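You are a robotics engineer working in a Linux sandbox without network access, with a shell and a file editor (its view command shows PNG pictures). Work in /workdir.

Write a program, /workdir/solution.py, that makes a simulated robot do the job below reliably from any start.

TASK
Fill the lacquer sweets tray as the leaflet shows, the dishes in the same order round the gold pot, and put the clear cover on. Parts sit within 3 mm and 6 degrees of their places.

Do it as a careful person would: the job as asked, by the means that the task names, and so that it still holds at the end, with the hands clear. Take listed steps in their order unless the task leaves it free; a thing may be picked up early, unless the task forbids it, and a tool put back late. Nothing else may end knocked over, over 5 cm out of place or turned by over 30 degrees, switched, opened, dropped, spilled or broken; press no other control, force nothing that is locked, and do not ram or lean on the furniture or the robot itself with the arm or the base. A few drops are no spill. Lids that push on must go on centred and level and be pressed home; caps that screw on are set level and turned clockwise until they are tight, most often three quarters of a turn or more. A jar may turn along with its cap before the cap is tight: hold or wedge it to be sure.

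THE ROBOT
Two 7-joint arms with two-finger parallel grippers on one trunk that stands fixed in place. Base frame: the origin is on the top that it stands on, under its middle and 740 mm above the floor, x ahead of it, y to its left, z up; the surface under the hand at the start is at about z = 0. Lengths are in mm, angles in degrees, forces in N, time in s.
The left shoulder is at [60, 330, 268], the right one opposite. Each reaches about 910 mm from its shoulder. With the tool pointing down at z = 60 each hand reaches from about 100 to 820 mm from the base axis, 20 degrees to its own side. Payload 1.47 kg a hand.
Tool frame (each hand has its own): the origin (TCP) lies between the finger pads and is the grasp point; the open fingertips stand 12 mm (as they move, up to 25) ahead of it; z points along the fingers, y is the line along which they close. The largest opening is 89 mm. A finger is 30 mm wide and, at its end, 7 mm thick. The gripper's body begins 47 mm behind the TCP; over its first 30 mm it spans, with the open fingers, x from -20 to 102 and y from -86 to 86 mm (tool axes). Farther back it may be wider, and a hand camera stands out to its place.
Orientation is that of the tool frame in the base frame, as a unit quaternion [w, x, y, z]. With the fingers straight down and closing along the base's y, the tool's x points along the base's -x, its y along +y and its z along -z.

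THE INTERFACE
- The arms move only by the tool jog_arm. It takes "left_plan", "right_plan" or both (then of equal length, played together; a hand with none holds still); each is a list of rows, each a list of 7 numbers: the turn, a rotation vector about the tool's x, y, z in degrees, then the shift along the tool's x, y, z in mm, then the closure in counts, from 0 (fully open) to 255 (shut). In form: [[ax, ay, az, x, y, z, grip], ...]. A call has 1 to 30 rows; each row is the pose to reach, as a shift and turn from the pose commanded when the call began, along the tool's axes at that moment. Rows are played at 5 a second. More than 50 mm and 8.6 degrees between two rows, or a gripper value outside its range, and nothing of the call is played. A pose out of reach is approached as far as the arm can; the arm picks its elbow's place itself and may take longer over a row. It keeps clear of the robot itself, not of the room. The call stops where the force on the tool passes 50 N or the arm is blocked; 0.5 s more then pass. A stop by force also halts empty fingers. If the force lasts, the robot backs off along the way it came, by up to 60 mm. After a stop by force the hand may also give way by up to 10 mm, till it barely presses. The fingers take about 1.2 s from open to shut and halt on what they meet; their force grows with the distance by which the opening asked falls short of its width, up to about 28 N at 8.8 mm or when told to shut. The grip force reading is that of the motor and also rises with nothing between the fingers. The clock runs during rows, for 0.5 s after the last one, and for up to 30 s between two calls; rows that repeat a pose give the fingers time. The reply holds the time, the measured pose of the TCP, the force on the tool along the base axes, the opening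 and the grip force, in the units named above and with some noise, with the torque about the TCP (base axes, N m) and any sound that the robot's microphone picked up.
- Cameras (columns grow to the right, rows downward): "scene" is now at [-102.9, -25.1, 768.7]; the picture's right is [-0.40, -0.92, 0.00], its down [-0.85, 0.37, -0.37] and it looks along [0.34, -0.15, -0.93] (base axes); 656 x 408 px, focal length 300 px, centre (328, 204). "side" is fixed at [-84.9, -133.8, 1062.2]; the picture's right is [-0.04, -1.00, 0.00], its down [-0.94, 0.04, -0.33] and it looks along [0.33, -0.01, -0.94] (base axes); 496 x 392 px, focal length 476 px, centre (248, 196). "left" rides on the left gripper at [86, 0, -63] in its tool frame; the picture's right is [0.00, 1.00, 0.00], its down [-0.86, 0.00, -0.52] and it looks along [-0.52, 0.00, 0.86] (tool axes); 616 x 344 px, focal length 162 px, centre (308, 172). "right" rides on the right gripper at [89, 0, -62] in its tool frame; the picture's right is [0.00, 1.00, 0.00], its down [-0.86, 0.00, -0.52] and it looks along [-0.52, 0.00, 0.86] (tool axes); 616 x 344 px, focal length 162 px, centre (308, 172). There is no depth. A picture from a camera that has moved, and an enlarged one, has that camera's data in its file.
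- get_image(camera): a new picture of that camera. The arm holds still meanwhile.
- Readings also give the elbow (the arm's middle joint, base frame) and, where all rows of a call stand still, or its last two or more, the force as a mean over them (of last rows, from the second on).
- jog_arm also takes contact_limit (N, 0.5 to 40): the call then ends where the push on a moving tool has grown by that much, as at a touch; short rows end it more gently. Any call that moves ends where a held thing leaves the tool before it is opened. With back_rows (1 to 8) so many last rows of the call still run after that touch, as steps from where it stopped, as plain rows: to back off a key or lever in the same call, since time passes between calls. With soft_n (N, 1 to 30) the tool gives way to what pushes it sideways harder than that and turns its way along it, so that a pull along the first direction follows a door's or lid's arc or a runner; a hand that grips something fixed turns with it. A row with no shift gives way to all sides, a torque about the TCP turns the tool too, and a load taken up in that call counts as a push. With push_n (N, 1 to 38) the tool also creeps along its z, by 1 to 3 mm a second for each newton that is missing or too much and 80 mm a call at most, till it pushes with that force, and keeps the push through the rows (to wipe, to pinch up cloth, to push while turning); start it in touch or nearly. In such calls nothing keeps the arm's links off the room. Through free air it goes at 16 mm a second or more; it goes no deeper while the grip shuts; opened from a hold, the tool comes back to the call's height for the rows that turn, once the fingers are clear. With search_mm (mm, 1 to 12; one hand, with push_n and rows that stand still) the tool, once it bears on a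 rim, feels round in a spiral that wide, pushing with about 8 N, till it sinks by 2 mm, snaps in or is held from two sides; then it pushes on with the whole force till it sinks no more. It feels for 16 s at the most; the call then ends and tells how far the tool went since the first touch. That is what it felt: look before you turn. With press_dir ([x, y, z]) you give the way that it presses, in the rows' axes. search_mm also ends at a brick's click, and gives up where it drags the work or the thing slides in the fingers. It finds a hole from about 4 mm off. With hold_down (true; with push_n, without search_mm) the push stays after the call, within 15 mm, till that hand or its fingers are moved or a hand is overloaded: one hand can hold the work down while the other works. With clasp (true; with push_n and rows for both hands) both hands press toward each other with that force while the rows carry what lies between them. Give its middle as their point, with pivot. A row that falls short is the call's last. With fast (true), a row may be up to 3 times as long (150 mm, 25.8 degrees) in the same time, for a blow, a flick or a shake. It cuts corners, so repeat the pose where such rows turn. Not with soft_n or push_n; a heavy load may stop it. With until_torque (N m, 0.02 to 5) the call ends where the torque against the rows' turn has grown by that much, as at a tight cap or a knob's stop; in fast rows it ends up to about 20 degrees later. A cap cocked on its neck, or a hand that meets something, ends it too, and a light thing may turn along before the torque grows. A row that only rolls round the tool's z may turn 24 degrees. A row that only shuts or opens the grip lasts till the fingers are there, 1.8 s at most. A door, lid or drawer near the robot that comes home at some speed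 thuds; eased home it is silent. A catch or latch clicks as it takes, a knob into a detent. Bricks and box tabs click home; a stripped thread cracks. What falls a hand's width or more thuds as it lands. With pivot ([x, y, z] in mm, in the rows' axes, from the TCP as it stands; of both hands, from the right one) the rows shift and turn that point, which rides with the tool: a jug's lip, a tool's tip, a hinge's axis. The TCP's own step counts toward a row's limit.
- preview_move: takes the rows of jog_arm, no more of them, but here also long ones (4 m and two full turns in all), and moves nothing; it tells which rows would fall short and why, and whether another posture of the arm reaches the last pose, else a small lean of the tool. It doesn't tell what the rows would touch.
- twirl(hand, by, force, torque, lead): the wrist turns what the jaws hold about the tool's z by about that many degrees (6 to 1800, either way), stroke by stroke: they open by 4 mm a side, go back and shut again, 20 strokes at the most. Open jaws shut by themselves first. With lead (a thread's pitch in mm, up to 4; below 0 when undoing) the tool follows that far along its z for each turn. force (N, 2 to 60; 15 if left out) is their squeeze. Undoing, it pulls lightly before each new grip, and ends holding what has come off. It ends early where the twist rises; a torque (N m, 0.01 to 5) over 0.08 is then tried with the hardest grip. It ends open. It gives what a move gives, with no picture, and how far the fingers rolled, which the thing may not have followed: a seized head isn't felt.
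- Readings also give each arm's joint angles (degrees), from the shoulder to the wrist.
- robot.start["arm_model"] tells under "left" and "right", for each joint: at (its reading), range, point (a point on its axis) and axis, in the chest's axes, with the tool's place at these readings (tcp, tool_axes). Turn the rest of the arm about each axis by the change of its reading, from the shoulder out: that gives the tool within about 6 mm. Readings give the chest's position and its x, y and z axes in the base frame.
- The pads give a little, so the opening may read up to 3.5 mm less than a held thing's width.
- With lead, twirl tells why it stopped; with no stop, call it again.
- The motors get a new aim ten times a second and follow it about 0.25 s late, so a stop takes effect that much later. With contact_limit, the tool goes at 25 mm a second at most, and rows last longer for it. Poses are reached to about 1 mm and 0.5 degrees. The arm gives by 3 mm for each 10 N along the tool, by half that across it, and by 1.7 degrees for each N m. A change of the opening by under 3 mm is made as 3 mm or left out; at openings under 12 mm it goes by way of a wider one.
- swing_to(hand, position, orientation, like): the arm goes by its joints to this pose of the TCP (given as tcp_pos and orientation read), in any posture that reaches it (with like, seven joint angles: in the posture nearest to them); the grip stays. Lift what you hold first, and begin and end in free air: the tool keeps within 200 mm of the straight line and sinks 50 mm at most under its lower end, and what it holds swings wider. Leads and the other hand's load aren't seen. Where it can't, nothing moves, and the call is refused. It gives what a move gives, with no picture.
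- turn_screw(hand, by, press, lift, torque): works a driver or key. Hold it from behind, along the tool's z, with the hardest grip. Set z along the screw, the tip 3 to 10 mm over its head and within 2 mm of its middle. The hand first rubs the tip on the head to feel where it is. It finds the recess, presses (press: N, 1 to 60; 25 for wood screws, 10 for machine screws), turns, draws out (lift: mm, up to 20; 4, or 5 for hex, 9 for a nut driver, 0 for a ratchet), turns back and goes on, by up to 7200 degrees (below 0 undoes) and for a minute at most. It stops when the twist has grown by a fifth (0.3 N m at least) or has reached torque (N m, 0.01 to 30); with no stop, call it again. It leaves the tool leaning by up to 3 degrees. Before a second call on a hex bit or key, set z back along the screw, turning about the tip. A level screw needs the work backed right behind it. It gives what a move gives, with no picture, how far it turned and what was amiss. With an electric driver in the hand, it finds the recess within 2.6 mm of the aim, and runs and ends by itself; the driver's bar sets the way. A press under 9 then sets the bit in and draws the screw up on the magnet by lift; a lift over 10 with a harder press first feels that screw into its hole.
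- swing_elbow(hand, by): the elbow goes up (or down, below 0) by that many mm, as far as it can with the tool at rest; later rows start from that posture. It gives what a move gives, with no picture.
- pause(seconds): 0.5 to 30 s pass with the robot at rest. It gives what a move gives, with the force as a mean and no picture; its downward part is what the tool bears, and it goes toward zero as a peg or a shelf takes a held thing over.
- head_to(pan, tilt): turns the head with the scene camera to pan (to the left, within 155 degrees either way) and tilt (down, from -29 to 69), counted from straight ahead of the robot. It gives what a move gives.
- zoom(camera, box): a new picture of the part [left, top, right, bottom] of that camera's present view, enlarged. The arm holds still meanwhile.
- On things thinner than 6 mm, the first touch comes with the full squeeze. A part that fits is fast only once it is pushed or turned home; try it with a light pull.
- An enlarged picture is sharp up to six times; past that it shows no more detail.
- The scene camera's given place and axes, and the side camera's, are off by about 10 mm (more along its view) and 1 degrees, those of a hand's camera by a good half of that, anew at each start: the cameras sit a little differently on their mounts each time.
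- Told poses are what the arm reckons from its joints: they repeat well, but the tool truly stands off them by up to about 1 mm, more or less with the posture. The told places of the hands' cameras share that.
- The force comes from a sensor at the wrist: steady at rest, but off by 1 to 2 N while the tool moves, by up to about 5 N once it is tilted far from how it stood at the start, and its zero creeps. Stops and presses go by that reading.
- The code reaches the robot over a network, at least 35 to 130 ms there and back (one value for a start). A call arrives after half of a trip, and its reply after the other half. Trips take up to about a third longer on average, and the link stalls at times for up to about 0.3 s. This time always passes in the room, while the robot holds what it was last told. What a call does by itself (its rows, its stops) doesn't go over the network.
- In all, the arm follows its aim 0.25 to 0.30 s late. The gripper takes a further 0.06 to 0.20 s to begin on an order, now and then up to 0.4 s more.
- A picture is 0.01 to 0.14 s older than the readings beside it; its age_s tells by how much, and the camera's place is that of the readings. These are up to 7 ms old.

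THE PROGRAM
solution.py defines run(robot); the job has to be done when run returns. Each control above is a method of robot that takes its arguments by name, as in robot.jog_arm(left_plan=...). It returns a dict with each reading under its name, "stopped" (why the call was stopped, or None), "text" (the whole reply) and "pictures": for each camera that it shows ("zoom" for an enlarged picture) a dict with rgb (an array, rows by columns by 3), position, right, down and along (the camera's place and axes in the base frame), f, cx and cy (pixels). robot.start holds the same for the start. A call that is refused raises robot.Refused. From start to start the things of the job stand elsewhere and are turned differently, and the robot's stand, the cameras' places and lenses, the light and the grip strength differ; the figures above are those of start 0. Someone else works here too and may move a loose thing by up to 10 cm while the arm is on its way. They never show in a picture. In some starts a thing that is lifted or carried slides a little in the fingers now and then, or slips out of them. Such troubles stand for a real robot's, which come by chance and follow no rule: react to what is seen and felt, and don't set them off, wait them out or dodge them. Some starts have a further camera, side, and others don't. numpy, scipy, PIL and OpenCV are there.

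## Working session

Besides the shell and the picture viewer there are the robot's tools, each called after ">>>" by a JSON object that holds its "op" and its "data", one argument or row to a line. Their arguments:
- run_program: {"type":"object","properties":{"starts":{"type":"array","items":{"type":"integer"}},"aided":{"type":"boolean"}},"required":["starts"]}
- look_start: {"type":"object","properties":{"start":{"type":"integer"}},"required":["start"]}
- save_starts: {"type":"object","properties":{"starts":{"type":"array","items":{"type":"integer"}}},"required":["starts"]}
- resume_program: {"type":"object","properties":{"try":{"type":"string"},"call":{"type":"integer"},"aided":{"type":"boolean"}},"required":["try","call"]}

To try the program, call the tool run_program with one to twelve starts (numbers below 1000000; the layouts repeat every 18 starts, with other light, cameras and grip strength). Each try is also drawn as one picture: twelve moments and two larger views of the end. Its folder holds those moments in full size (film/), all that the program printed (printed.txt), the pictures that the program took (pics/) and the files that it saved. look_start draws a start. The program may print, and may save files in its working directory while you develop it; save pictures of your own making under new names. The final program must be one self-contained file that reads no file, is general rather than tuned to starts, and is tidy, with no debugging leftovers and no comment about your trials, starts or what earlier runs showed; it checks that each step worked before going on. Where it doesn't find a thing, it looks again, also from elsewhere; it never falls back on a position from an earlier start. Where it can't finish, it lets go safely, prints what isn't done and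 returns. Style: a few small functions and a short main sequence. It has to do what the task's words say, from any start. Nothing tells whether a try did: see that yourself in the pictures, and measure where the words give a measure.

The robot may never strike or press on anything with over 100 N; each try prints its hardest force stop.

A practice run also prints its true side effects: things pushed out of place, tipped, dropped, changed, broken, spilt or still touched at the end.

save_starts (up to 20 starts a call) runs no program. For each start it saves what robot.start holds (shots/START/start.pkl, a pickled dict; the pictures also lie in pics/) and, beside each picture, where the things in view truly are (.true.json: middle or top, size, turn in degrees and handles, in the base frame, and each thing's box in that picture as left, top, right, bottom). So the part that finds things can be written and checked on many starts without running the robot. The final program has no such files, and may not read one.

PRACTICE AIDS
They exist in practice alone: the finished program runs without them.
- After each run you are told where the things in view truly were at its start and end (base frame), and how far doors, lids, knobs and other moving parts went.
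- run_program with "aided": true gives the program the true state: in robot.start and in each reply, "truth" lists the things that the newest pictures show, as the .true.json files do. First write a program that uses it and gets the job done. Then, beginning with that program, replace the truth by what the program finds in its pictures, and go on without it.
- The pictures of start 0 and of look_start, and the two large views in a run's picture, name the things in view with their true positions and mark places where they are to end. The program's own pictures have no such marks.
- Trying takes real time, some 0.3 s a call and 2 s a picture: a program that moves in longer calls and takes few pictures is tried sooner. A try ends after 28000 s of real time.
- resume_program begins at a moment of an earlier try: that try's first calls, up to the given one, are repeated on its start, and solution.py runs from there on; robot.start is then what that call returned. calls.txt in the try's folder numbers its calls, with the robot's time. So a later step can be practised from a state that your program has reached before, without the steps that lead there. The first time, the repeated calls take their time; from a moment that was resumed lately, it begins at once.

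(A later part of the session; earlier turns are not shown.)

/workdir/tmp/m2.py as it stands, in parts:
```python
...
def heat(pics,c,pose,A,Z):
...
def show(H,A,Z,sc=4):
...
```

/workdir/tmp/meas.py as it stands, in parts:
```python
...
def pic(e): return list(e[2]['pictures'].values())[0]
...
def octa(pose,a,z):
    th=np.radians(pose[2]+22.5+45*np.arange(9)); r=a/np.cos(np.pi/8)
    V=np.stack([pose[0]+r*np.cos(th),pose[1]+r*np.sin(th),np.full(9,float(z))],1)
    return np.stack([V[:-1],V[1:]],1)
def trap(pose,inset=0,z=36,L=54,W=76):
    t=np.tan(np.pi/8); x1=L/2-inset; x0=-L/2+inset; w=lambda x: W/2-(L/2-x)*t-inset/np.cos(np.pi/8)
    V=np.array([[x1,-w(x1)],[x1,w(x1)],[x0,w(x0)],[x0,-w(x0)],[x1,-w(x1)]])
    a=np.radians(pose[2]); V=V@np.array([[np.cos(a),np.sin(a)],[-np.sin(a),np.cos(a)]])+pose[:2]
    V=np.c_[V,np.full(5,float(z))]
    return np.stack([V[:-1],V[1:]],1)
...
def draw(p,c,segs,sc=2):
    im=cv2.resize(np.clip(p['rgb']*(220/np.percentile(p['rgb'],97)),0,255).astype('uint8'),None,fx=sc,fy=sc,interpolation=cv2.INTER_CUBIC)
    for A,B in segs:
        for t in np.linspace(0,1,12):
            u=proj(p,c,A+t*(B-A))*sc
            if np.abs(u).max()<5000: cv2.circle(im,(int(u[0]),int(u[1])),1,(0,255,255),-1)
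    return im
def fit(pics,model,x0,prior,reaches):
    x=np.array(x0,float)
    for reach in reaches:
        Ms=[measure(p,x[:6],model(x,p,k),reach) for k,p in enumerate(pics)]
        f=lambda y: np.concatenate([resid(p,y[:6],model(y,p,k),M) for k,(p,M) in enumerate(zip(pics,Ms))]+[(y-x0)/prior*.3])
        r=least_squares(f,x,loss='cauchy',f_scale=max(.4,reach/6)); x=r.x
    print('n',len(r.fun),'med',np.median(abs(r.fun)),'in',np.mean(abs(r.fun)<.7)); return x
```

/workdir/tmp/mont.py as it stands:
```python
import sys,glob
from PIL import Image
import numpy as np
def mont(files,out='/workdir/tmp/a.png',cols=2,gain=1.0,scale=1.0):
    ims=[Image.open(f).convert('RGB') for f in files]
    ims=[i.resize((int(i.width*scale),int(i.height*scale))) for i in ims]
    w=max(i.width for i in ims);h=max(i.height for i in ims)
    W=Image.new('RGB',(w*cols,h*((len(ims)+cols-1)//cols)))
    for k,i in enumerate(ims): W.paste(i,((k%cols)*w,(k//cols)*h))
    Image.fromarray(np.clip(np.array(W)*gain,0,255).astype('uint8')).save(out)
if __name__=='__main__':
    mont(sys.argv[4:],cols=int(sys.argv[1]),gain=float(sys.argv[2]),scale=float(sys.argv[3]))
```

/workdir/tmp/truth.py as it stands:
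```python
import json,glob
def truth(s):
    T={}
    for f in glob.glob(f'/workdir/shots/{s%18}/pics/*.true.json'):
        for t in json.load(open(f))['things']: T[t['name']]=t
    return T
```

View /workdir/tmp/a.png

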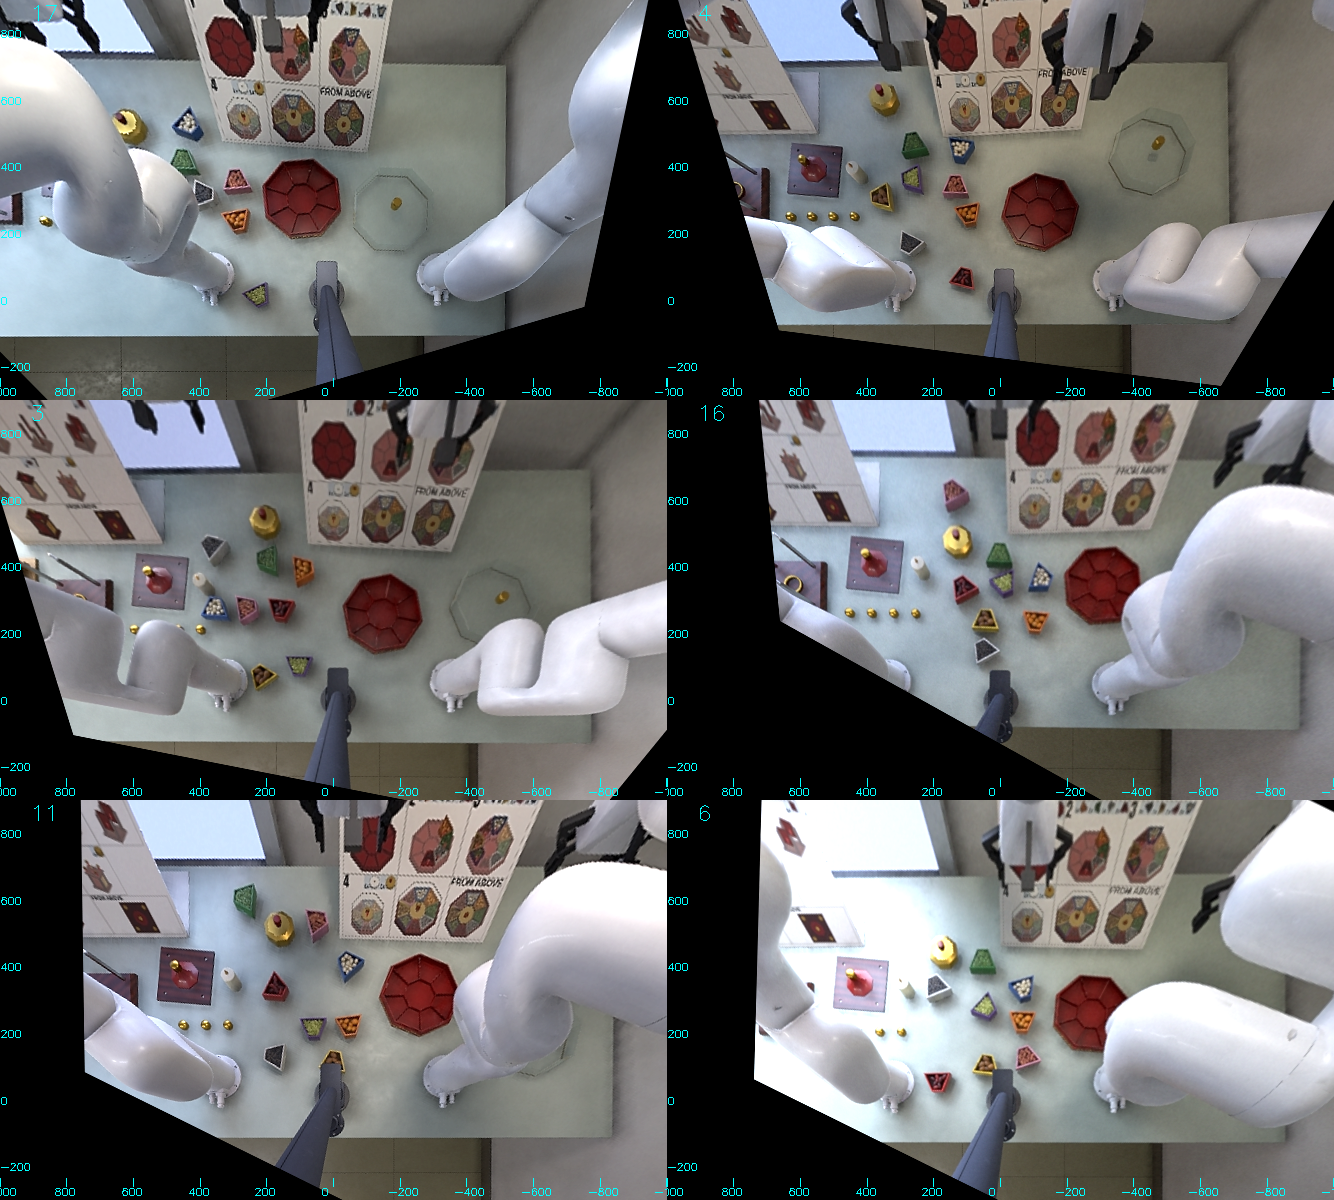

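```bash
cd /workdir/tmp; python3 - <<'E'
import pickle
L=pickle.load(open('log7.pkl','rb'))
for h,n,r,st in L:
    if n is None: print(h,st[h+'_tcp_pos'],st[h+'_joint angles'],st[h+'_elbow'])
for s in range(18):
    d=pickle.load(open(f'../shots/{s}/start.pkl','rb'))
    print(s,[ (d[h+'_joint angles'],d[h+'_elbow']) for h in ('left','right')])
E
cat ../runs/007_start5/calls.txt | head -30
```

```text
right [334.4, -107.7, 149.7] [13.8, -17.7, 24.9, 147.1, 9.6, 49.6, -58.8] [12.1, -319.1, 562.1]
right [335.6, -108.6, 149.5] [7.5, -18.7, 31.0, 147.1, 12.4, 49.8, -15.8] [5.9, -310.0, 560.1]
right [335.1, -107.8, 150.1] [-1.4, -20.7, 39.6, 146.7, 17.1, 50.9, 25.4] [-4.9, -294.9, 556.0]
right [335.1, -108.0, 150.4] [-8.9, -23.5, 46.9, 146.6, 21.5, 52.0, 66.9] [-16.8, -278.9, 551.1]
right [334.5, -108.0, 149.9] [-18.1, -28.2, 55.5, 146.0, 28.5, 54.6, 106.3] [-33.1, -254.1, 539.9]
right [334.9, -108.1, 149.7] [-26.1, -34.8, 62.3, 145.3, 36.2, 58.2, 145.5] [-51.9, -224.0, 523.0]
right [335.8, -250.0, 131.0] [-13.7, -29.4, 14.5, 162.2, 40.5, 54.3, 62.3] [-34.0, -294.0, 548.0]
right [335.8, -290.4, 110.6] [12.1, -16.4, 15.0, 156.0, -27.3, 56.7, -45.3] [23.9, -324.1, 562.9]
right [332.4, -439.2, 170.2] [3.7, -34.6, -24.6, 155.3, -16.3, 58.0, -98.2] [-65.7, -360.1, 536.0]
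right [332.0, -440.5, 170.2] [-14.4, -31.9, -7.6, 155.6, -4.7, 56.3, -18.2] [-49.1, -308.8, 544.2]
right [331.9, -439.9, 169.6] [-33.3, -32.5, 11.1, 156.1, 7.0, 56.0, 62.1] [-29.9, -259.1, 542.9]
left [508.8, 414.8, 121.2] [-7.1, 6.1, -3.6, 128.7, 0.3, 45.3, -101.0] [142.0, 344.0, 554.0]
left [509.3, 414.8, 119.2] [-2.5, 6.3, -8.4, 128.9, 1.6, 44.7, -11.9] [143.1, 340.9, 553.9]
left [509.2, 341.1, 95.1] [8.7, 12.5, 2.0, 127.2, -38.9, 53.3, -51.7] [173.0, 310.9, 543.1]
left [334.6, 59.9, 200.8] [2.4, -27.6, 23.4, 155.0, 70.7, 54.8, 68.3] [-34.1, 313.1, 549.8]
0 [([44.5, -18.2, -7.9, 119.2, -2.5, 78.8, -142.6], [34.9, 365.0, 563.0]), ([91.1, -43.0, -53.6, 115.7, -33.2, 92.7, -135.3], [106.0, -506.1, 504.1])]
1 [([37.7, 1.9, 10.0, 97.6, -0.4, 80.7, -132.3], [103.0, 284.8, 559.0]), ([-69.6, -18.3, 42.5, 116.8, 12.5, 77.3, 148.5], [73.9, -266.0, 558.1])]
2 [([27.6, 11.3, 14.6, 98.6, -3.1, 70.6, -137.1], [149.1, 269.0, 545.0]), ([-64.7, -27.1, 31.5, 118.9, 13.9, 84.8, 142.7], [45.0, -233.0, 549.0])]
3 [([102.3, -43.2, -81.3, 110.0, -43.2, 81.3, -147.7], [152.1, 509.0, 487.0]), ([82.6, -23.8, -50.6, 122.7, -19.0, 73.8, -140.1], [88.9, -421.9, 549.9])]
4 [([39.4, -16.2, -14.5, 120.6, -4.2, 75.1, -153.5], [43.0, 360.9, 564.0]), ([61.9, -27.4, -24.3, 125.5, -11.2, 80.0, -138.1], [35.9, -422.0, 549.9])]
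5 [([44.3, -15.9, -7.1, 123.0, -2.0, 72.8, -141.9], [42.8, 356.1, 563.9]), ([63.3, -30.2, -25.1, 123.0, -12.4, 84.9, -137.6], [32.0, -434.9, 544.9])]
6 [([36.4, 16.8, 8.5, 97.8, -2.6, 65.7, -134.3], [162.9, 244.0, 534.1]), ([-55.4, -39.4, 26.0, 144.7, 17.1, 72.4, 139.8], [-6.0, -194.1, 523.9])]
7 [([21.7, 17.2, 19.1, 91.9, -5.8, 71.9, -138.2], [177.9, 265.1, 533.1]), ([-59.6, -27.4, 41.1, 132.2, 18.8, 70.2, 151.5], [38.9, -226.0, 546.0])]
8 [([43.8, 4.5, 5.5, 101.2, -0.4, 74.3, -130.5], [111.0, 274.0, 555.9]), ([-64.9, -24.0, 30.4, 126.0, 12.2, 75.2, 140.1], [50.8, -248.1, 554.1])]
9 [([5.8, 8.1, 26.5, 101.6, -3.8, 71.2, -146.7], [145.0, 298.2, 551.0]), ([-55.4, -33.3, 36.3, 134.3, 19.8, 74.5, 150.7], [14.1, -209.0, 536.0])]
10 [([24.1, 16.3, 16.4, 81.3, -4.6, 83.1, -139.6], [172.9, 263.1, 534.9]), ([-64.5, -19.7, 37.9, 119.7, 12.3, 76.4, 148.8], [62.9, -262.2, 558.0])]
11 [([43.3, 3.8, 5.6, 95.4, -0.3, 80.8, -131.1], [108.8, 277.1, 557.0]), ([-66.8, -24.6, 37.5, 129.4, 15.2, 71.2, 143.1], [55.9, -239.9, 552.0])]
12 [([23.3, 5.0, 14.3, 102.2, -1.3, 73.0, -142.1], [124.8, 287.9, 556.2]), ([-58.9, -35.8, 47.0, 128.5, 25.9, 78.8, 156.8], [19.0, -187.9, 527.1])]
13 [([39.9, -12.3, -1.2, 114.0, -0.3, 78.3, -141.2], [52.0, 337.9, 564.8]), ([76.0, -39.9, -42.6, 122.2, -25.7, 89.5, -139.0], [55.9, -491.9, 517.0])]
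14 [([43.9, -17.7, -7.2, 115.5, -2.2, 82.0, -142.7], [36.1, 361.9, 562.9]), ([75.8, -40.4, -45.5, 129.3, -27.8, 82.3, -137.9], [56.9, -496.1, 515.1])]
15 [([60.9, -21.3, -22.0, 120.0, -7.9, 80.0, -138.4], [48.1, 393.1, 559.2]), ([-98.1, -21.1, 83.0, 111.4, 22.1, 72.6, 157.5], [126.1, -239.1, 544.1])]
16 [([25.1, 10.0, 16.8, 92.1, -2.9, 78.3, -137.6], [144.1, 274.2, 548.1]), ([-67.2, -21.3, 38.8, 127.0, 14.0, 70.5, 144.8], [63.8, -254.2, 555.9])]
17 [([-66.4, -20.8, 38.8, 124.3, 13.5, 72.7, 146.3], [64.0, 257.1, 556.2]), ([46.4, 8.2, 5.6, 90.1, -0.8, 81.7, -128.0], [120.9, -259.1, 551.0])]
1 1.8 s swing_to
2 3.8 s swing_to
3 5.5 s jog_arm
4 6.6 s pause
5 6.6 s get_image
6 6.7 s zoom
7 8.5 s jog_arm
8 9.6 s pause
9 9.6 s get_image
10 9.7 s zoom
11 11.5 s jog_arm
12 12.6 s pause
13 12.6 s get_image
14 12.7 s zoom
15 14.5 s jog_arm
16 15.5 s pause
17 15.6 s get_image
18 15.6 s zoom
19 17.4 s jog_arm
20 18.5 s pause
21 18.5 s get_image
22 18.6 s zoom
23 20.4 s jog_arm
24 21.4 s pause
25 21.5 s get_image
26 21.6 s zoom
27 23.4 s jog_arm
28 24.9 s jog_arm
29 26.3 s jog_arm
30 27.4 s pause
```

```bash
cd /workdir/tmp; cat > gaps.py <<'E'
from truth import truth
from meas import *
def poly(n,t):
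    ps=np.array([*t['centre'][:2],t['yaw']])
    if n.endswith('dish'): return trap(ps)[:,0,:2]
    if n=='lantern roof': return None
    if n=='leaflet':
        a=np.radians(t['yaw']); return np.array([[210,96],[-210,96],[-210,-96],[210,-96]])@np.array([[np.cos(a),np.sin(a)],[-np.sin(a),np.cos(a)]])+ps[:2]
    return octa(ps,t['size'][0]/2,0)[:,0,:2]
res=[]
for s in range(18):
    T=truth(s); P={n:poly(n,t) for n,t in T.items()}
    for n,t in T.items():
        if not n.endswith('dish'): continue
        a=np.radians(t['yaw']); u=np.array([np.cos(a),np.sin(a)]); v=np.array([-u[1],u[0]])
        for m,pl in P.items():
            if m==n or pl is None: continue
            g=min(-cv2.pointPolygonTest(pl.astype('f'),tuple(map(float,t['centre'][:2]+sg*27*u+w*v)),True) for sg in(1,-1) for w in (-15,0,15))
            res.append((round(g),s,n,m))
res.sort(); print(*res[:14],sep='\n'); print([r for r in res if 'candle' in r[3] or 'pot' in r[3]][:6])
for s in range(18):
    T=truth(s); L=T['leaflet']['centre']; t=T['lacquer sweets tray']['centre']; print(s,L[0]-96-t[0],L[1]-t[1],end=' | ')
E
python3 gaps.py
cat > ../solution.py <<'E'
import numpy as np, pickle
from scipy.spatial.transform import Rotation as Rot
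SH={'left':np.array([60,330.]),'right':np.array([60,-330.])}
def axes(c,lean=0):
    return Rot.from_euler('z',c,degrees=True).as_matrix()@np.diag([1.,-1,-1])@Rot.from_euler('y',-lean,degrees=True).as_matrix()
def quat(R):
    q=Rot.from_matrix(R).as_quat(); return [float(q[3]),*map(float,q[:3])]
def mat(q): return Rot.from_quat([*q[1:],q[0]]).as_matrix()
def az(h,p): return np.degrees(np.arctan2(p[1]-SH[h][1],p[0]-SH[h][0]))
def wrap(a): return (a+180)%360-180
def rows(st,hand,poses,g):
    R0=mat(st[hand+'_orientation']); p0=np.array(st[hand+'_tcp_pos'])
    return [[*Rot.from_matrix(R0.T@axes(*p[3:])).as_rotvec(degrees=True),*(R0.T@(np.array(p[:3])-p0)),g] for p in poses]
def run(robot):
    def upright(h,p,c):
        s=1 if h=='right' else -1
        return robot.swing_to(hand=h,position=list(p),orientation=quat(axes(c)),like=[s*az(h,p),0,0,120,0,60,s*wrap(az(h,p)-c)])
    D=[('0 orange',31,200,-103),('3 yellow',72,218,-145),('4 white',165,280,-28),('5 white',182,313,176),('17 yellow',90,440,151),('11 yellow',101,-5,170),('6 red',55,191,1),('17 purple',-7,192,26),('14 white',145,213,-132),('2 pink',90,-159,20)]
    def test(h,st,c0,tag):
        p0=st[h+'_tcp_pos']
        for n,x,y,yaw in D:
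            if h=='right' and y>400: continue
            o=min([(60,330),(60,-330),(0,0)],key=lambda o:np.hypot(x-o[0],y-o[1])); out=np.degrees(np.arctan2(y-o[1],x-o[0]))
            res=[]
            for off in (90,-90,22.5,157.5,-22.5,-157.5):
                c=yaw+off
                if abs(wrap(c-out))>95: continue
                c=az(h,(x,y))+wrap(c-az(h,(x,y)))
                for lean in (0,12,20):
                    hub=[290,y,130]
                    P=[[*(np.array(p0)+(np.array(hub)-p0)*t),c0+(c-c0)*t,lean*t] for t in (.33,.66,1)]+[[x,y,130,c,lean],[x,y,46,c,lean]]
                    t=robot.preview_move(**{h+'_plan':rows(st,h,P,60 if abs(off)==90 else 25)})['text']
                    res.append((off,round(wrap(c-out)),lean,'OK' if 'every' in t else t.split('short: ')[1].replace('the arm would meet','').replace('the last pose','').replace(' degrees','').replace('about the base axes','')))
                    if 'every' in t: break
            print(tag,h,n,*res,sep='\n    ')
    upright('right',[330,-400,330],0)
    for a in (20,60,100):
        st=upright('left',[60+400*np.cos(np.radians(a)),330+400*np.sin(np.radians(a)),380],a)
        print(st['left_joint angles'],st['left_elbow'])
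        st=upright('right',[300,-50,200],0)
        test('right',st,0,f'park {a}')
    upright('right',[300,-450,330],0)
    st=upright('left',[330,250,200],0)
    test('left',st,0,'')
E
```

```text
(17, 1, 'blue lotus seed dish', 'leaflet')
(17, 10, 'blue lotus seed dish', 'leaflet')
(18, 8, 'blue lotus seed dish', 'leaflet')
(22, 3, 'blue lotus seed dish', 'battery candle')
(24, 15, 'blue lotus seed dish', 'leaflet')
(26, 13, 'blue lotus seed dish', 'leaflet')
(26, 13, 'blue lotus seed dish', 'pink peanut dish')
(26, 13, 'pink peanut dish', 'blue lotus seed dish')
(26, 15, 'blue lotus seed dish', 'pink peanut dish')
(26, 15, 'pink peanut dish', 'blue lotus seed dish')
(26, 17, 'white melon seed dish', 'pink peanut dish')
(27, 2, 'blue lotus seed dish', 'leaflet')
(27, 7, 'purple raisin dish', 'yellow walnut dish')
(28, 4, 'blue lotus seed dish', 'leaflet')
[(22, 3, 'blue lotus seed dish', 'battery candle'), (30, 5, 'red date dish', 'battery candle'), (32, 14, 'green pumpkin seed dish', 'gold candy pot'), (33, 6, 'white melon seed dish', 'gold candy pot'), (35, 8, 'green pumpkin seed dish', 'gold candy pot'), (38, 1, 'green pumpkin seed dish', 'gold candy pot')]
0 188.0 30.0 | 1 217.0 22.0 | 2 131.0 7.0 | 3 198.0 2.0 | 4 245.0 88.0 | 5 186.0 29.0 | 6 199.0 55.0 | 7 196.0 21.0 | 8 183.0 7.0 | 9 175.0 8.0 | 10 161.0 -1.0 | 11 163.0 21.0 | 12 151.0 51.0 | 13 249.0 24.0 | 14 204.0 33.0 | 15 175.0 31.0 | 16 162.0 73.0 | 17 153.0 12.0 | 
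```

>>> {"op": "run_program", "data": {
  "starts": [0],
  "aided": true
}}

```text
start 0: the program ran to its end; ended at 59 s after 315 calls; force stops 0; side effects: none; picture: runs/008_start0/film.png
truly, at the start (base frame, mm): lacquer sweets tray middle [324.0, -183.0, 13.0], turned -81.0 degrees; red date dish middle [366.0, 199.0, 18.0], turned -172.0 degrees; white melon seed dish middle [279.0, 201.0, 18.0], turned 4.0 degrees; green pumpkin seed dish middle [485.0, 116.0, 18.0], turned -169.0 degrees; orange kumquat dish middle [31.0, 200.0, 18.0], turned -103.0 degrees; blue lotus seed dish middle [452.0, 9.0, 18.0], turned 11.0 degrees; pink peanut dish middle [305.0, -4.0, 18.0], turned 179.0 degrees; yellow walnut dish middle [147.0, 19.0, 18.0], turned 130.0 degrees; purple raisin dish middle [272.0, 92.0, 18.0], turned -72.0 degrees; gold candy pot middle [473.0, 232.0, 28.0], turned -4.0 degrees; clear cover middle [253.0, -481.0, 37.0], turned 17.0 degrees; leaflet middle [608.0, -153.0, 133.0], turned -90.0 degrees; battery candle middle [380.0, 335.0, 37.0], turned 90.0 degrees; brass thumb nut middle [260.0, 355.0, 9.0], turned 90.0 degrees
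truly, at the end (base frame, mm): lacquer sweets tray middle [324.0, -183.0, 13.0], turned -81.0 degrees; red date dish middle [366.0, 199.0, 18.0], turned -172.0 degrees; white melon seed dish middle [279.0, 201.0, 18.0], turned 4.0 degrees; green pumpkin seed dish middle [485.0, 116.0, 18.0], turned -169.0 degrees; orange kumquat dish middle [31.0, 200.0, 18.0], turned -103.0 degrees; blue lotus seed dish middle [452.0, 9.0, 18.0], turned 11.0 degrees; pink peanut dish middle [305.0, -4.0, 18.0], turned 179.0 degrees; yellow walnut dish middle [147.0, 19.0, 18.0], turned 130.0 degrees; purple raisin dish middle [272.0, 92.0, 18.0], turned -72.0 degrees; gold candy pot middle [473.0, 232.0, 28.0], turned -4.0 degrees; clear cover middle [253.0, -481.0, 37.0], turned 17.0 degrees; battery candle middle [380.0, 335.0, 37.0], turned 90.0 degrees; brass thumb nut middle [260.0, 355.0, 9.0], turned 90.0 degrees; brass thumb nut middle [260.0, 420.0, 9.0], turned 90.0 degrees; lantern roof middle [405.0, 480.0, 30.0], turned -95.0 degrees; brass thumb nut middle [260.0, 485.0, 9.0], turned 90.0 degrees
he tool turned by [5.0, 14.0, 2.0] )")
    (-157.5, -64, 20, "row 4 (row 4:  the robot's body; short by 56.0 mm and 0.0; another posture of the arm reaches )")

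    left
    17 purple
    (-90, 52, 0, 'row 5 (row 5: joint 2, 4 at its end (1 is at the shoulder); short by 38.0 mm and 0.0; another posture of the arm reaches )')
    (-90, 52, 12, 'OK')
    (157.5, -61, 0, "row 4, 5 (row 4:  the robot's body; short by 125.0 mm and 0.0; another posture of the arm reaches )")
    (157.5, -61, 12, "row 4, 5 (row 4:  the robot's body; short by 135.0 mm and 0.0; another posture of the arm reaches )")
    (157.5, -61, 20, "row 4, 5 (row 4:  the robot's body; short by 141.0 mm and 0.0; another posture of the arm reaches )")
    (-157.5, -16, 0, 'row 5 (row 5: joint 2, 4 at its end (1 is at the shoulder); short by 38.0 mm and 0.0; another posture of the arm reaches )')
    (-157.5, -16, 12, 'OK')

    left
    14 white
    (90, 12, 0, 'row 5 (row 5: joint 2, 4 at its end (1 is at the shoulder); short by 51.0 mm and 0.0; another posture of the arm reaches )')
    (90, 12, 12, 'OK')
    (22.5, -55, 0, 'row 5 (row 5: joint 2, 4 at its end (1 is at the shoulder); short by 51.0 mm and 0.0; another posture of the arm reaches )')
    (22.5, -55, 12, 'OK')
    (157.5, 80, 0, "row 4, 5 (row 4:  the robot's body; short by 15.0 mm and 0.0; no clear posture reaches  from here; it does with the tool turned by [14.0, 6.0, 0.0] )")
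    (157.5, 80, 12, "row 4, 5 (row 4:  the robot's body; short by 6.0 mm and 0.0; no clear posture reaches  from here; it does with the tool turned by [13.0, 6.0, -3.0] )")
    (157.5, 80, 20, "row 5 (row 5:  the robot's body; short by 7.0 mm and 0.0; no clear posture reaches  from here; it does with the tool turned by [13.0, 6.0, -5.0] )")

    left
    2 pink
    (90, 30, 0, 'row 4, 5 (row 4:  the other arm; short by 40.0 mm and 0.0; no clear posture reaches  from here; it does with the tool turned by [-5.0, 14.0, 0.0] )')
    (90, 30, 12, 'OK')
    (22.5, -38, 0, 'row 4, 5 (row 4:  the other arm; short by 60.0 mm and 0.0; no clear posture reaches  from here; it does with the tool turned by [-11.0, -10.0, 0.0] )')
    (22.5, -38, 12, 'OK')
    (-22.5, -83, 0, 'row 4, 5 (row 4:  the other arm; short by 48.0 mm and 0.0; no clear posture reaches  from here; it does with the tool turned by [-11.0, -10.0, 0.0] )')
    (-22.5, -83, 12, 'row 4, 5 (row 4:  the other arm; short by 16.0 mm and 0.0; another posture of the arm reaches )')
    (-22.5, -83, 20, 'OK')
```

```bash
cd /workdir; python3 - <<'E'
import re
txt=open('/workdir/runs/008_start0/printed.txt').read()
cur=''
out=[]
for l in txt.splitlines():
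    l=l.strip()
    if l.startswith('('):
        t=eval(l); m=t[3]
        if m!='OK':
            why='body' if 'body' in m else 'arm' if 'other arm' in m else 'jnt' if 'joint' in m else 'rch'
            m=re.search(r'row (\d)',m).group(1)+why+re.search(r'short by (\d+)',m).group(1)+('A' if 'another' in m else '')
        out[-1]+=f' {t[1]}/{t[2]}:{m}'
    elif re.match(r'\d+ \w+$',l): out.append('  '+l)
    elif l.startswith('['): out.append(l)
    elif l=='left' and cur!='left': cur='left'; out.append('LEFT')
print('\n'.join(out))
E
```

```text
[-19.9, -14.3, -0.2, 106.8, 0.2, 87.5, 0.2] [40.0, 323.0, 565.0]
  0 orange 90/0:4arm154 90/12:4arm128 90/20:4arm111 -90/0:4arm179 -90/12:4arm175 -90/20:4arm214 22/0:4arm140 22/12:4arm127A 22/20:4arm112A -23/0:4arm146 -23/12:4arm142A -23/20:4arm136A
  3 yellow 29/0:4arm112 29/12:4arm97 29/20:4arm82A -39/0:4arm113 -39/12:4arm116 -39/20:4arm110 -84/0:3body8 -84/12:3body9 -84/20:3body10
  4 white 87/0:4arm39 87/12:4arm35 87/20:3rch24 -93/0:4arm56 -93/12:4arm57 -93/20:4arm53 20/0:4arm26 20/12:OK -25/0:4arm16 -25/12:4arm5A -25/20:OK
  5 white -86/0:4arm32 -86/12:4arm29 -86/20:4body24 94/0:4arm32 94/12:3rch21 94/20:3rch53 -19/0:4arm9 -19/12:OK 26/0:4arm9 26/12:OK
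  11 yellow 83/0:5body17 83/12:5body17 83/20:5body18 -30/0:OK 15/0:OK
  6 red 3/0:4arm112 3/12:4arm95A 3/20:4arm79A 71/0:4arm125 71/12:4arm97 71/20:4arm78A -64/0:3body4 -64/12:3body4A -64/20:3body5A
  17 purple 52/0:4arm183A 52/12:4arm161A 52/20:4arm131A -61/0:3body9A -61/12:3body10A -61/20:3body11A -16/0:4body209A -16/12:4body212A -16/20:4body200A
  14 white 12/0:4arm45 12/12:4arm21A 12/20:OK -55/0:4arm36 -55/12:4arm30 -55/20:4arm21A 80/0:4arm30 80/12:4arm18 80/20:4arm8
  2 pink 30/0:OK -38/0:OK -83/0:OK
[-59.6, -14.4, -0.3, 106.9, -0.1, 87.4, 0.1] [48.9, 310.9, 565.0]
  0 orange 90/0:4arm152 90/12:4arm112 90/20:4arm84 -90/0:4arm152 -90/12:4arm204 -90/20:4arm243 22/0:4arm166A 22/12:OK -23/0:4arm152A -23/12:4body124A -23/20:4body120A
  3 yellow 29/0:4arm146 29/12:4arm109A 29/20:4arm80A -39/0:4arm135 -39/12:4arm116A -39/20:4arm90 -84/0:3body8 -84/12:3body9 -84/20:3body10
  4 white 87/0:4arm68 87/12:4arm49 87/20:3rch24 -93/0:4arm85 -93/12:4arm83 -93/20:4arm78 20/0:4arm74 20/12:4arm51 20/20:4arm35A -25/0:4arm65 -25/12:4arm52 -25/20:4arm42A
  5 white -86/0:4arm56 -86/12:4arm54 -86/20:4arm51 94/0:4arm51 94/12:3rch21 94/20:3rch52 -19/0:4arm54 -19/12:4arm30 -19/20:4arm20A 26/0:4arm54 26/12:4arm28 26/20:3rch24A
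  11 yellow 83/0:5body17 83/12:5body17 83/20:5body18 -30/0:OK 15/0:OK
  6 red 3/0:4arm128A 3/12:OK 71/0:4arm112 71/12:4arm57A 71/20:OK -64/0:3body4 -64/12:3body4A -64/20:3body5A
  17 purple 52/0:4arm190A 52/12:OK -61/0:3body9A -61/12:3body10A -61/20:3body11A -16/0:4body209A -16/12:4body210A -16/20:4body200A
  14 white 12/0:4arm66 12/12:4arm33A 12/20:OK -55/0:4arm56 -55/12:4arm30A -55/20:OK 80/0:4arm66 80/12:4arm44 80/20:4arm32
  2 pink 30/0:OK -38/0:OK -83/0:OK
[-96.1, -14.6, -3.3, 107.2, -0.8, 87.3, 0.8] [59.1, 306.9, 565.1]
  0 orange 90/0:4arm113 90/12:4arm51 90/20:4arm40 -90/0:4arm115 -90/12:4arm197 -90/20:4arm247 22/0:4arm113A 22/12:OK -23/0:4body136A -23/12:4body124A -23/20:4body120A
  3 yellow 29/0:4arm116 29/12:OK -39/0:4arm116 -39/12:4body76A -39/20:4body72 -84/0:3body8 -84/12:3body9 -84/20:3body10
  4 white 87/0:4arm77 87/12:4arm70 87/20:3rch24 -93/0:4arm90 -93/12:4arm66 -93/20:4arm46 20/0:4arm66 20/12:4arm42 20/20:4arm23A -25/0:4arm70 -25/12:4arm38A -25/20:4arm13A
  5 white -86/0:4arm65 -86/12:4arm50 -86/20:4arm32 94/0:4arm72 94/12:3rch21 94/20:3rch52 -19/0:4arm69 -19/12:4arm42 -19/20:4arm26A 26/0:4arm63 26/12:4arm45 26/20:3rch24A
  11 yellow 83/0:5body17 83/12:5body17 83/20:5body18 -30/0:OK 15/0:OK
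  6 red 3/0:OK 71/0:4arm19 71/12:OK -64/0:3body4 -64/12:3body4A -64/20:3body5A
  17 purple 52/0:OK -61/0:3body9A -61/12:3body10A -61/20:3body11A -16/0:4body209A -16/12:4body210A -16/20:4body200A
  14 white 12/0:4arm35A 12/12:OK -55/0:4arm36A -55/12:OK 80/0:4arm35 80/12:4arm17 80/20:5body5
  2 pink 30/0:OK -38/0:OK -83/0:OK
LEFT
  0 orange 90/0:4body65 90/12:4body55 90/20:4body45 -90/0:4body173 -90/12:4body259 -90/20:3body2 22/0:4body46A 22/12:OK -23/0:5jnt64A -23/12:OK
  3 yellow 29/0:4body56 29/12:5jnt12A 29/20:OK -39/0:4body96 -39/12:5body74 -39/20:5body56 -84/0:4body74 -84/12:4body82 -84/20:4body89
  4 white 87/0:4body43 87/12:4body38 87/20:4body33 -93/0:4body43 -93/12:4body46 -93/20:4body47 20/0:4body17 20/12:OK -25/0:4body16 -25/12:OK
  5 white -86/0:4body35 -86/12:4body33 -86/20:4body30 94/0:4body33 94/12:4body33 94/20:4body32 -19/0:4body8 -19/12:OK 26/0:4body6 26/12:OK
  17 yellow -14/0:4body34 -14/12:OK 54/0:4body80 54/12:5jnt32A 54/20:4body15 -81/0:4body50 -81/12:4body38 -81/20:4body31
  11 yellow 83/0:5body18 83/12:5body18 83/20:5body20 -30/0:OK 15/0:OK
  6 red 3/0:5jnt58A 3/12:OK 71/0:4body18 71/12:5jnt19A 71/20:OK -64/0:4body81 -64/12:4body82 -64/20:4body56A
  17 purple 52/0:5jnt38A 52/12:OK -61/0:4body125A -61/12:4body135A -61/20:4body141A -16/0:5jnt38A -16/12:OK
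  14 white 12/0:5jnt51A 12/12:OK -55/0:5jnt51A -55/12:OK 80/0:4body15 80/12:4body6 80/20:5body7
  2 pink 30/0:4arm40 30/12:OK -38/0:4arm60 -38/12:OK -83/0:4arm48 -83/12:4arm16A -83/20:OK
```

```bash
cd /workdir/tmp; cat > m4.py <<'E'
from meas import *
from m2 import heat,show
np.set_printoptions(precision=2,suppress=True,linewidth=150)
L=pickle.load(open('log7.pkl','rb')); x=np.load('x1.npy')
# cover, start 5 (right camera)
pics=[pic(L[i]) for i in (17,21,24,27)]
def knob(y,p,k): return octa(y[6:9],y[9],y[10])
y=fit(pics[1:],knob,np.r_[x[:6],332,-440,38,9,74],np.r_[[.01]*6,2,2,1,2,.3],[10,6,4,3]); print(y)
ims=[show(heat([pic(L[i]) for i in (16,18,20,23,26)],x[:6],[331.7,-440,38.3],A:=np.arange(98,114,.25),Z:=np.arange(-4,60,.25)),A,Z,3),
 show(heat(pics,x[:6],y[6:9],A:=np.arange(2,18,.25),Z:=np.arange(16,80,.25)),A,Z,3)]
ims.append(cv2.resize(np.vstack([draw(pic(L[16]),x[:6],np.vstack([octa([331.7,-440,38.3],108,z) for z in (0,4,50)]),1),draw(pic(L[17]),x[:6],np.vstack([octa(y[6:9],11,z) for z in (50,72)]),1)])[...,::-1],(688,768)))
cv2.imwrite('a.png',np.hstack(ims))
# pot (left camera): free calibration
pics=[pic(L[i]) for i in (29,31,33)]
cv2.imwrite('b.png',np.vstack([draw(p,np.zeros(6),np.vstack([octa([509,415,-122],40,0),octa([509,415,-122],40,27),octa([509,415,-122],30,33)]),1) for p in pics])[...,::-1])
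E
python3 m4.py; python3 mont.py 2 1 1 a.png b.png
```

```text
n 92 med 0.22715343955589268 in 0.7391304347826086
[   5.57    6.76    4.33   -0.18   -0.18   -0.7   331.42 -440.45   38.17   10.59   76.78]
[(np.float64(10.2), 108.75, 8.25), (np.float64(8.8), 108.25, 3.0), (np.float64(7.8), 112.25, 2.75), (np.float64(7.6), 109.5, 0.5), (np.float64(7.2), 112.75, -2.25), (np.float64(7.0), 104.0, 9.75), (np.float64(6.6), 103.75, 13.75), (np.float64(6.6), 101.25, 18.25), (np.float64(6.5), 103.25, 14.75), (np.float64(6.5), 102.75, 15.5)]
[(np.float64(9.7), 10.5, 76.75), (np.float64(9.2), 12.0, 74.5), (np.float64(6.3), 12.0, 52.5), (np.float64(6.2), 12.5, 54.25), (np.float64(5.9), 11.5, 79.5), (np.float64(5.8), 13.25, 71.75), (np.float64(5.5), 6.5, 37.0), (np.float64(5.1), 7.25, 34.5), (np.float64(5.0), 14.5, 69.0), (np.float64(4.9), 2.0, 48.25)]
```

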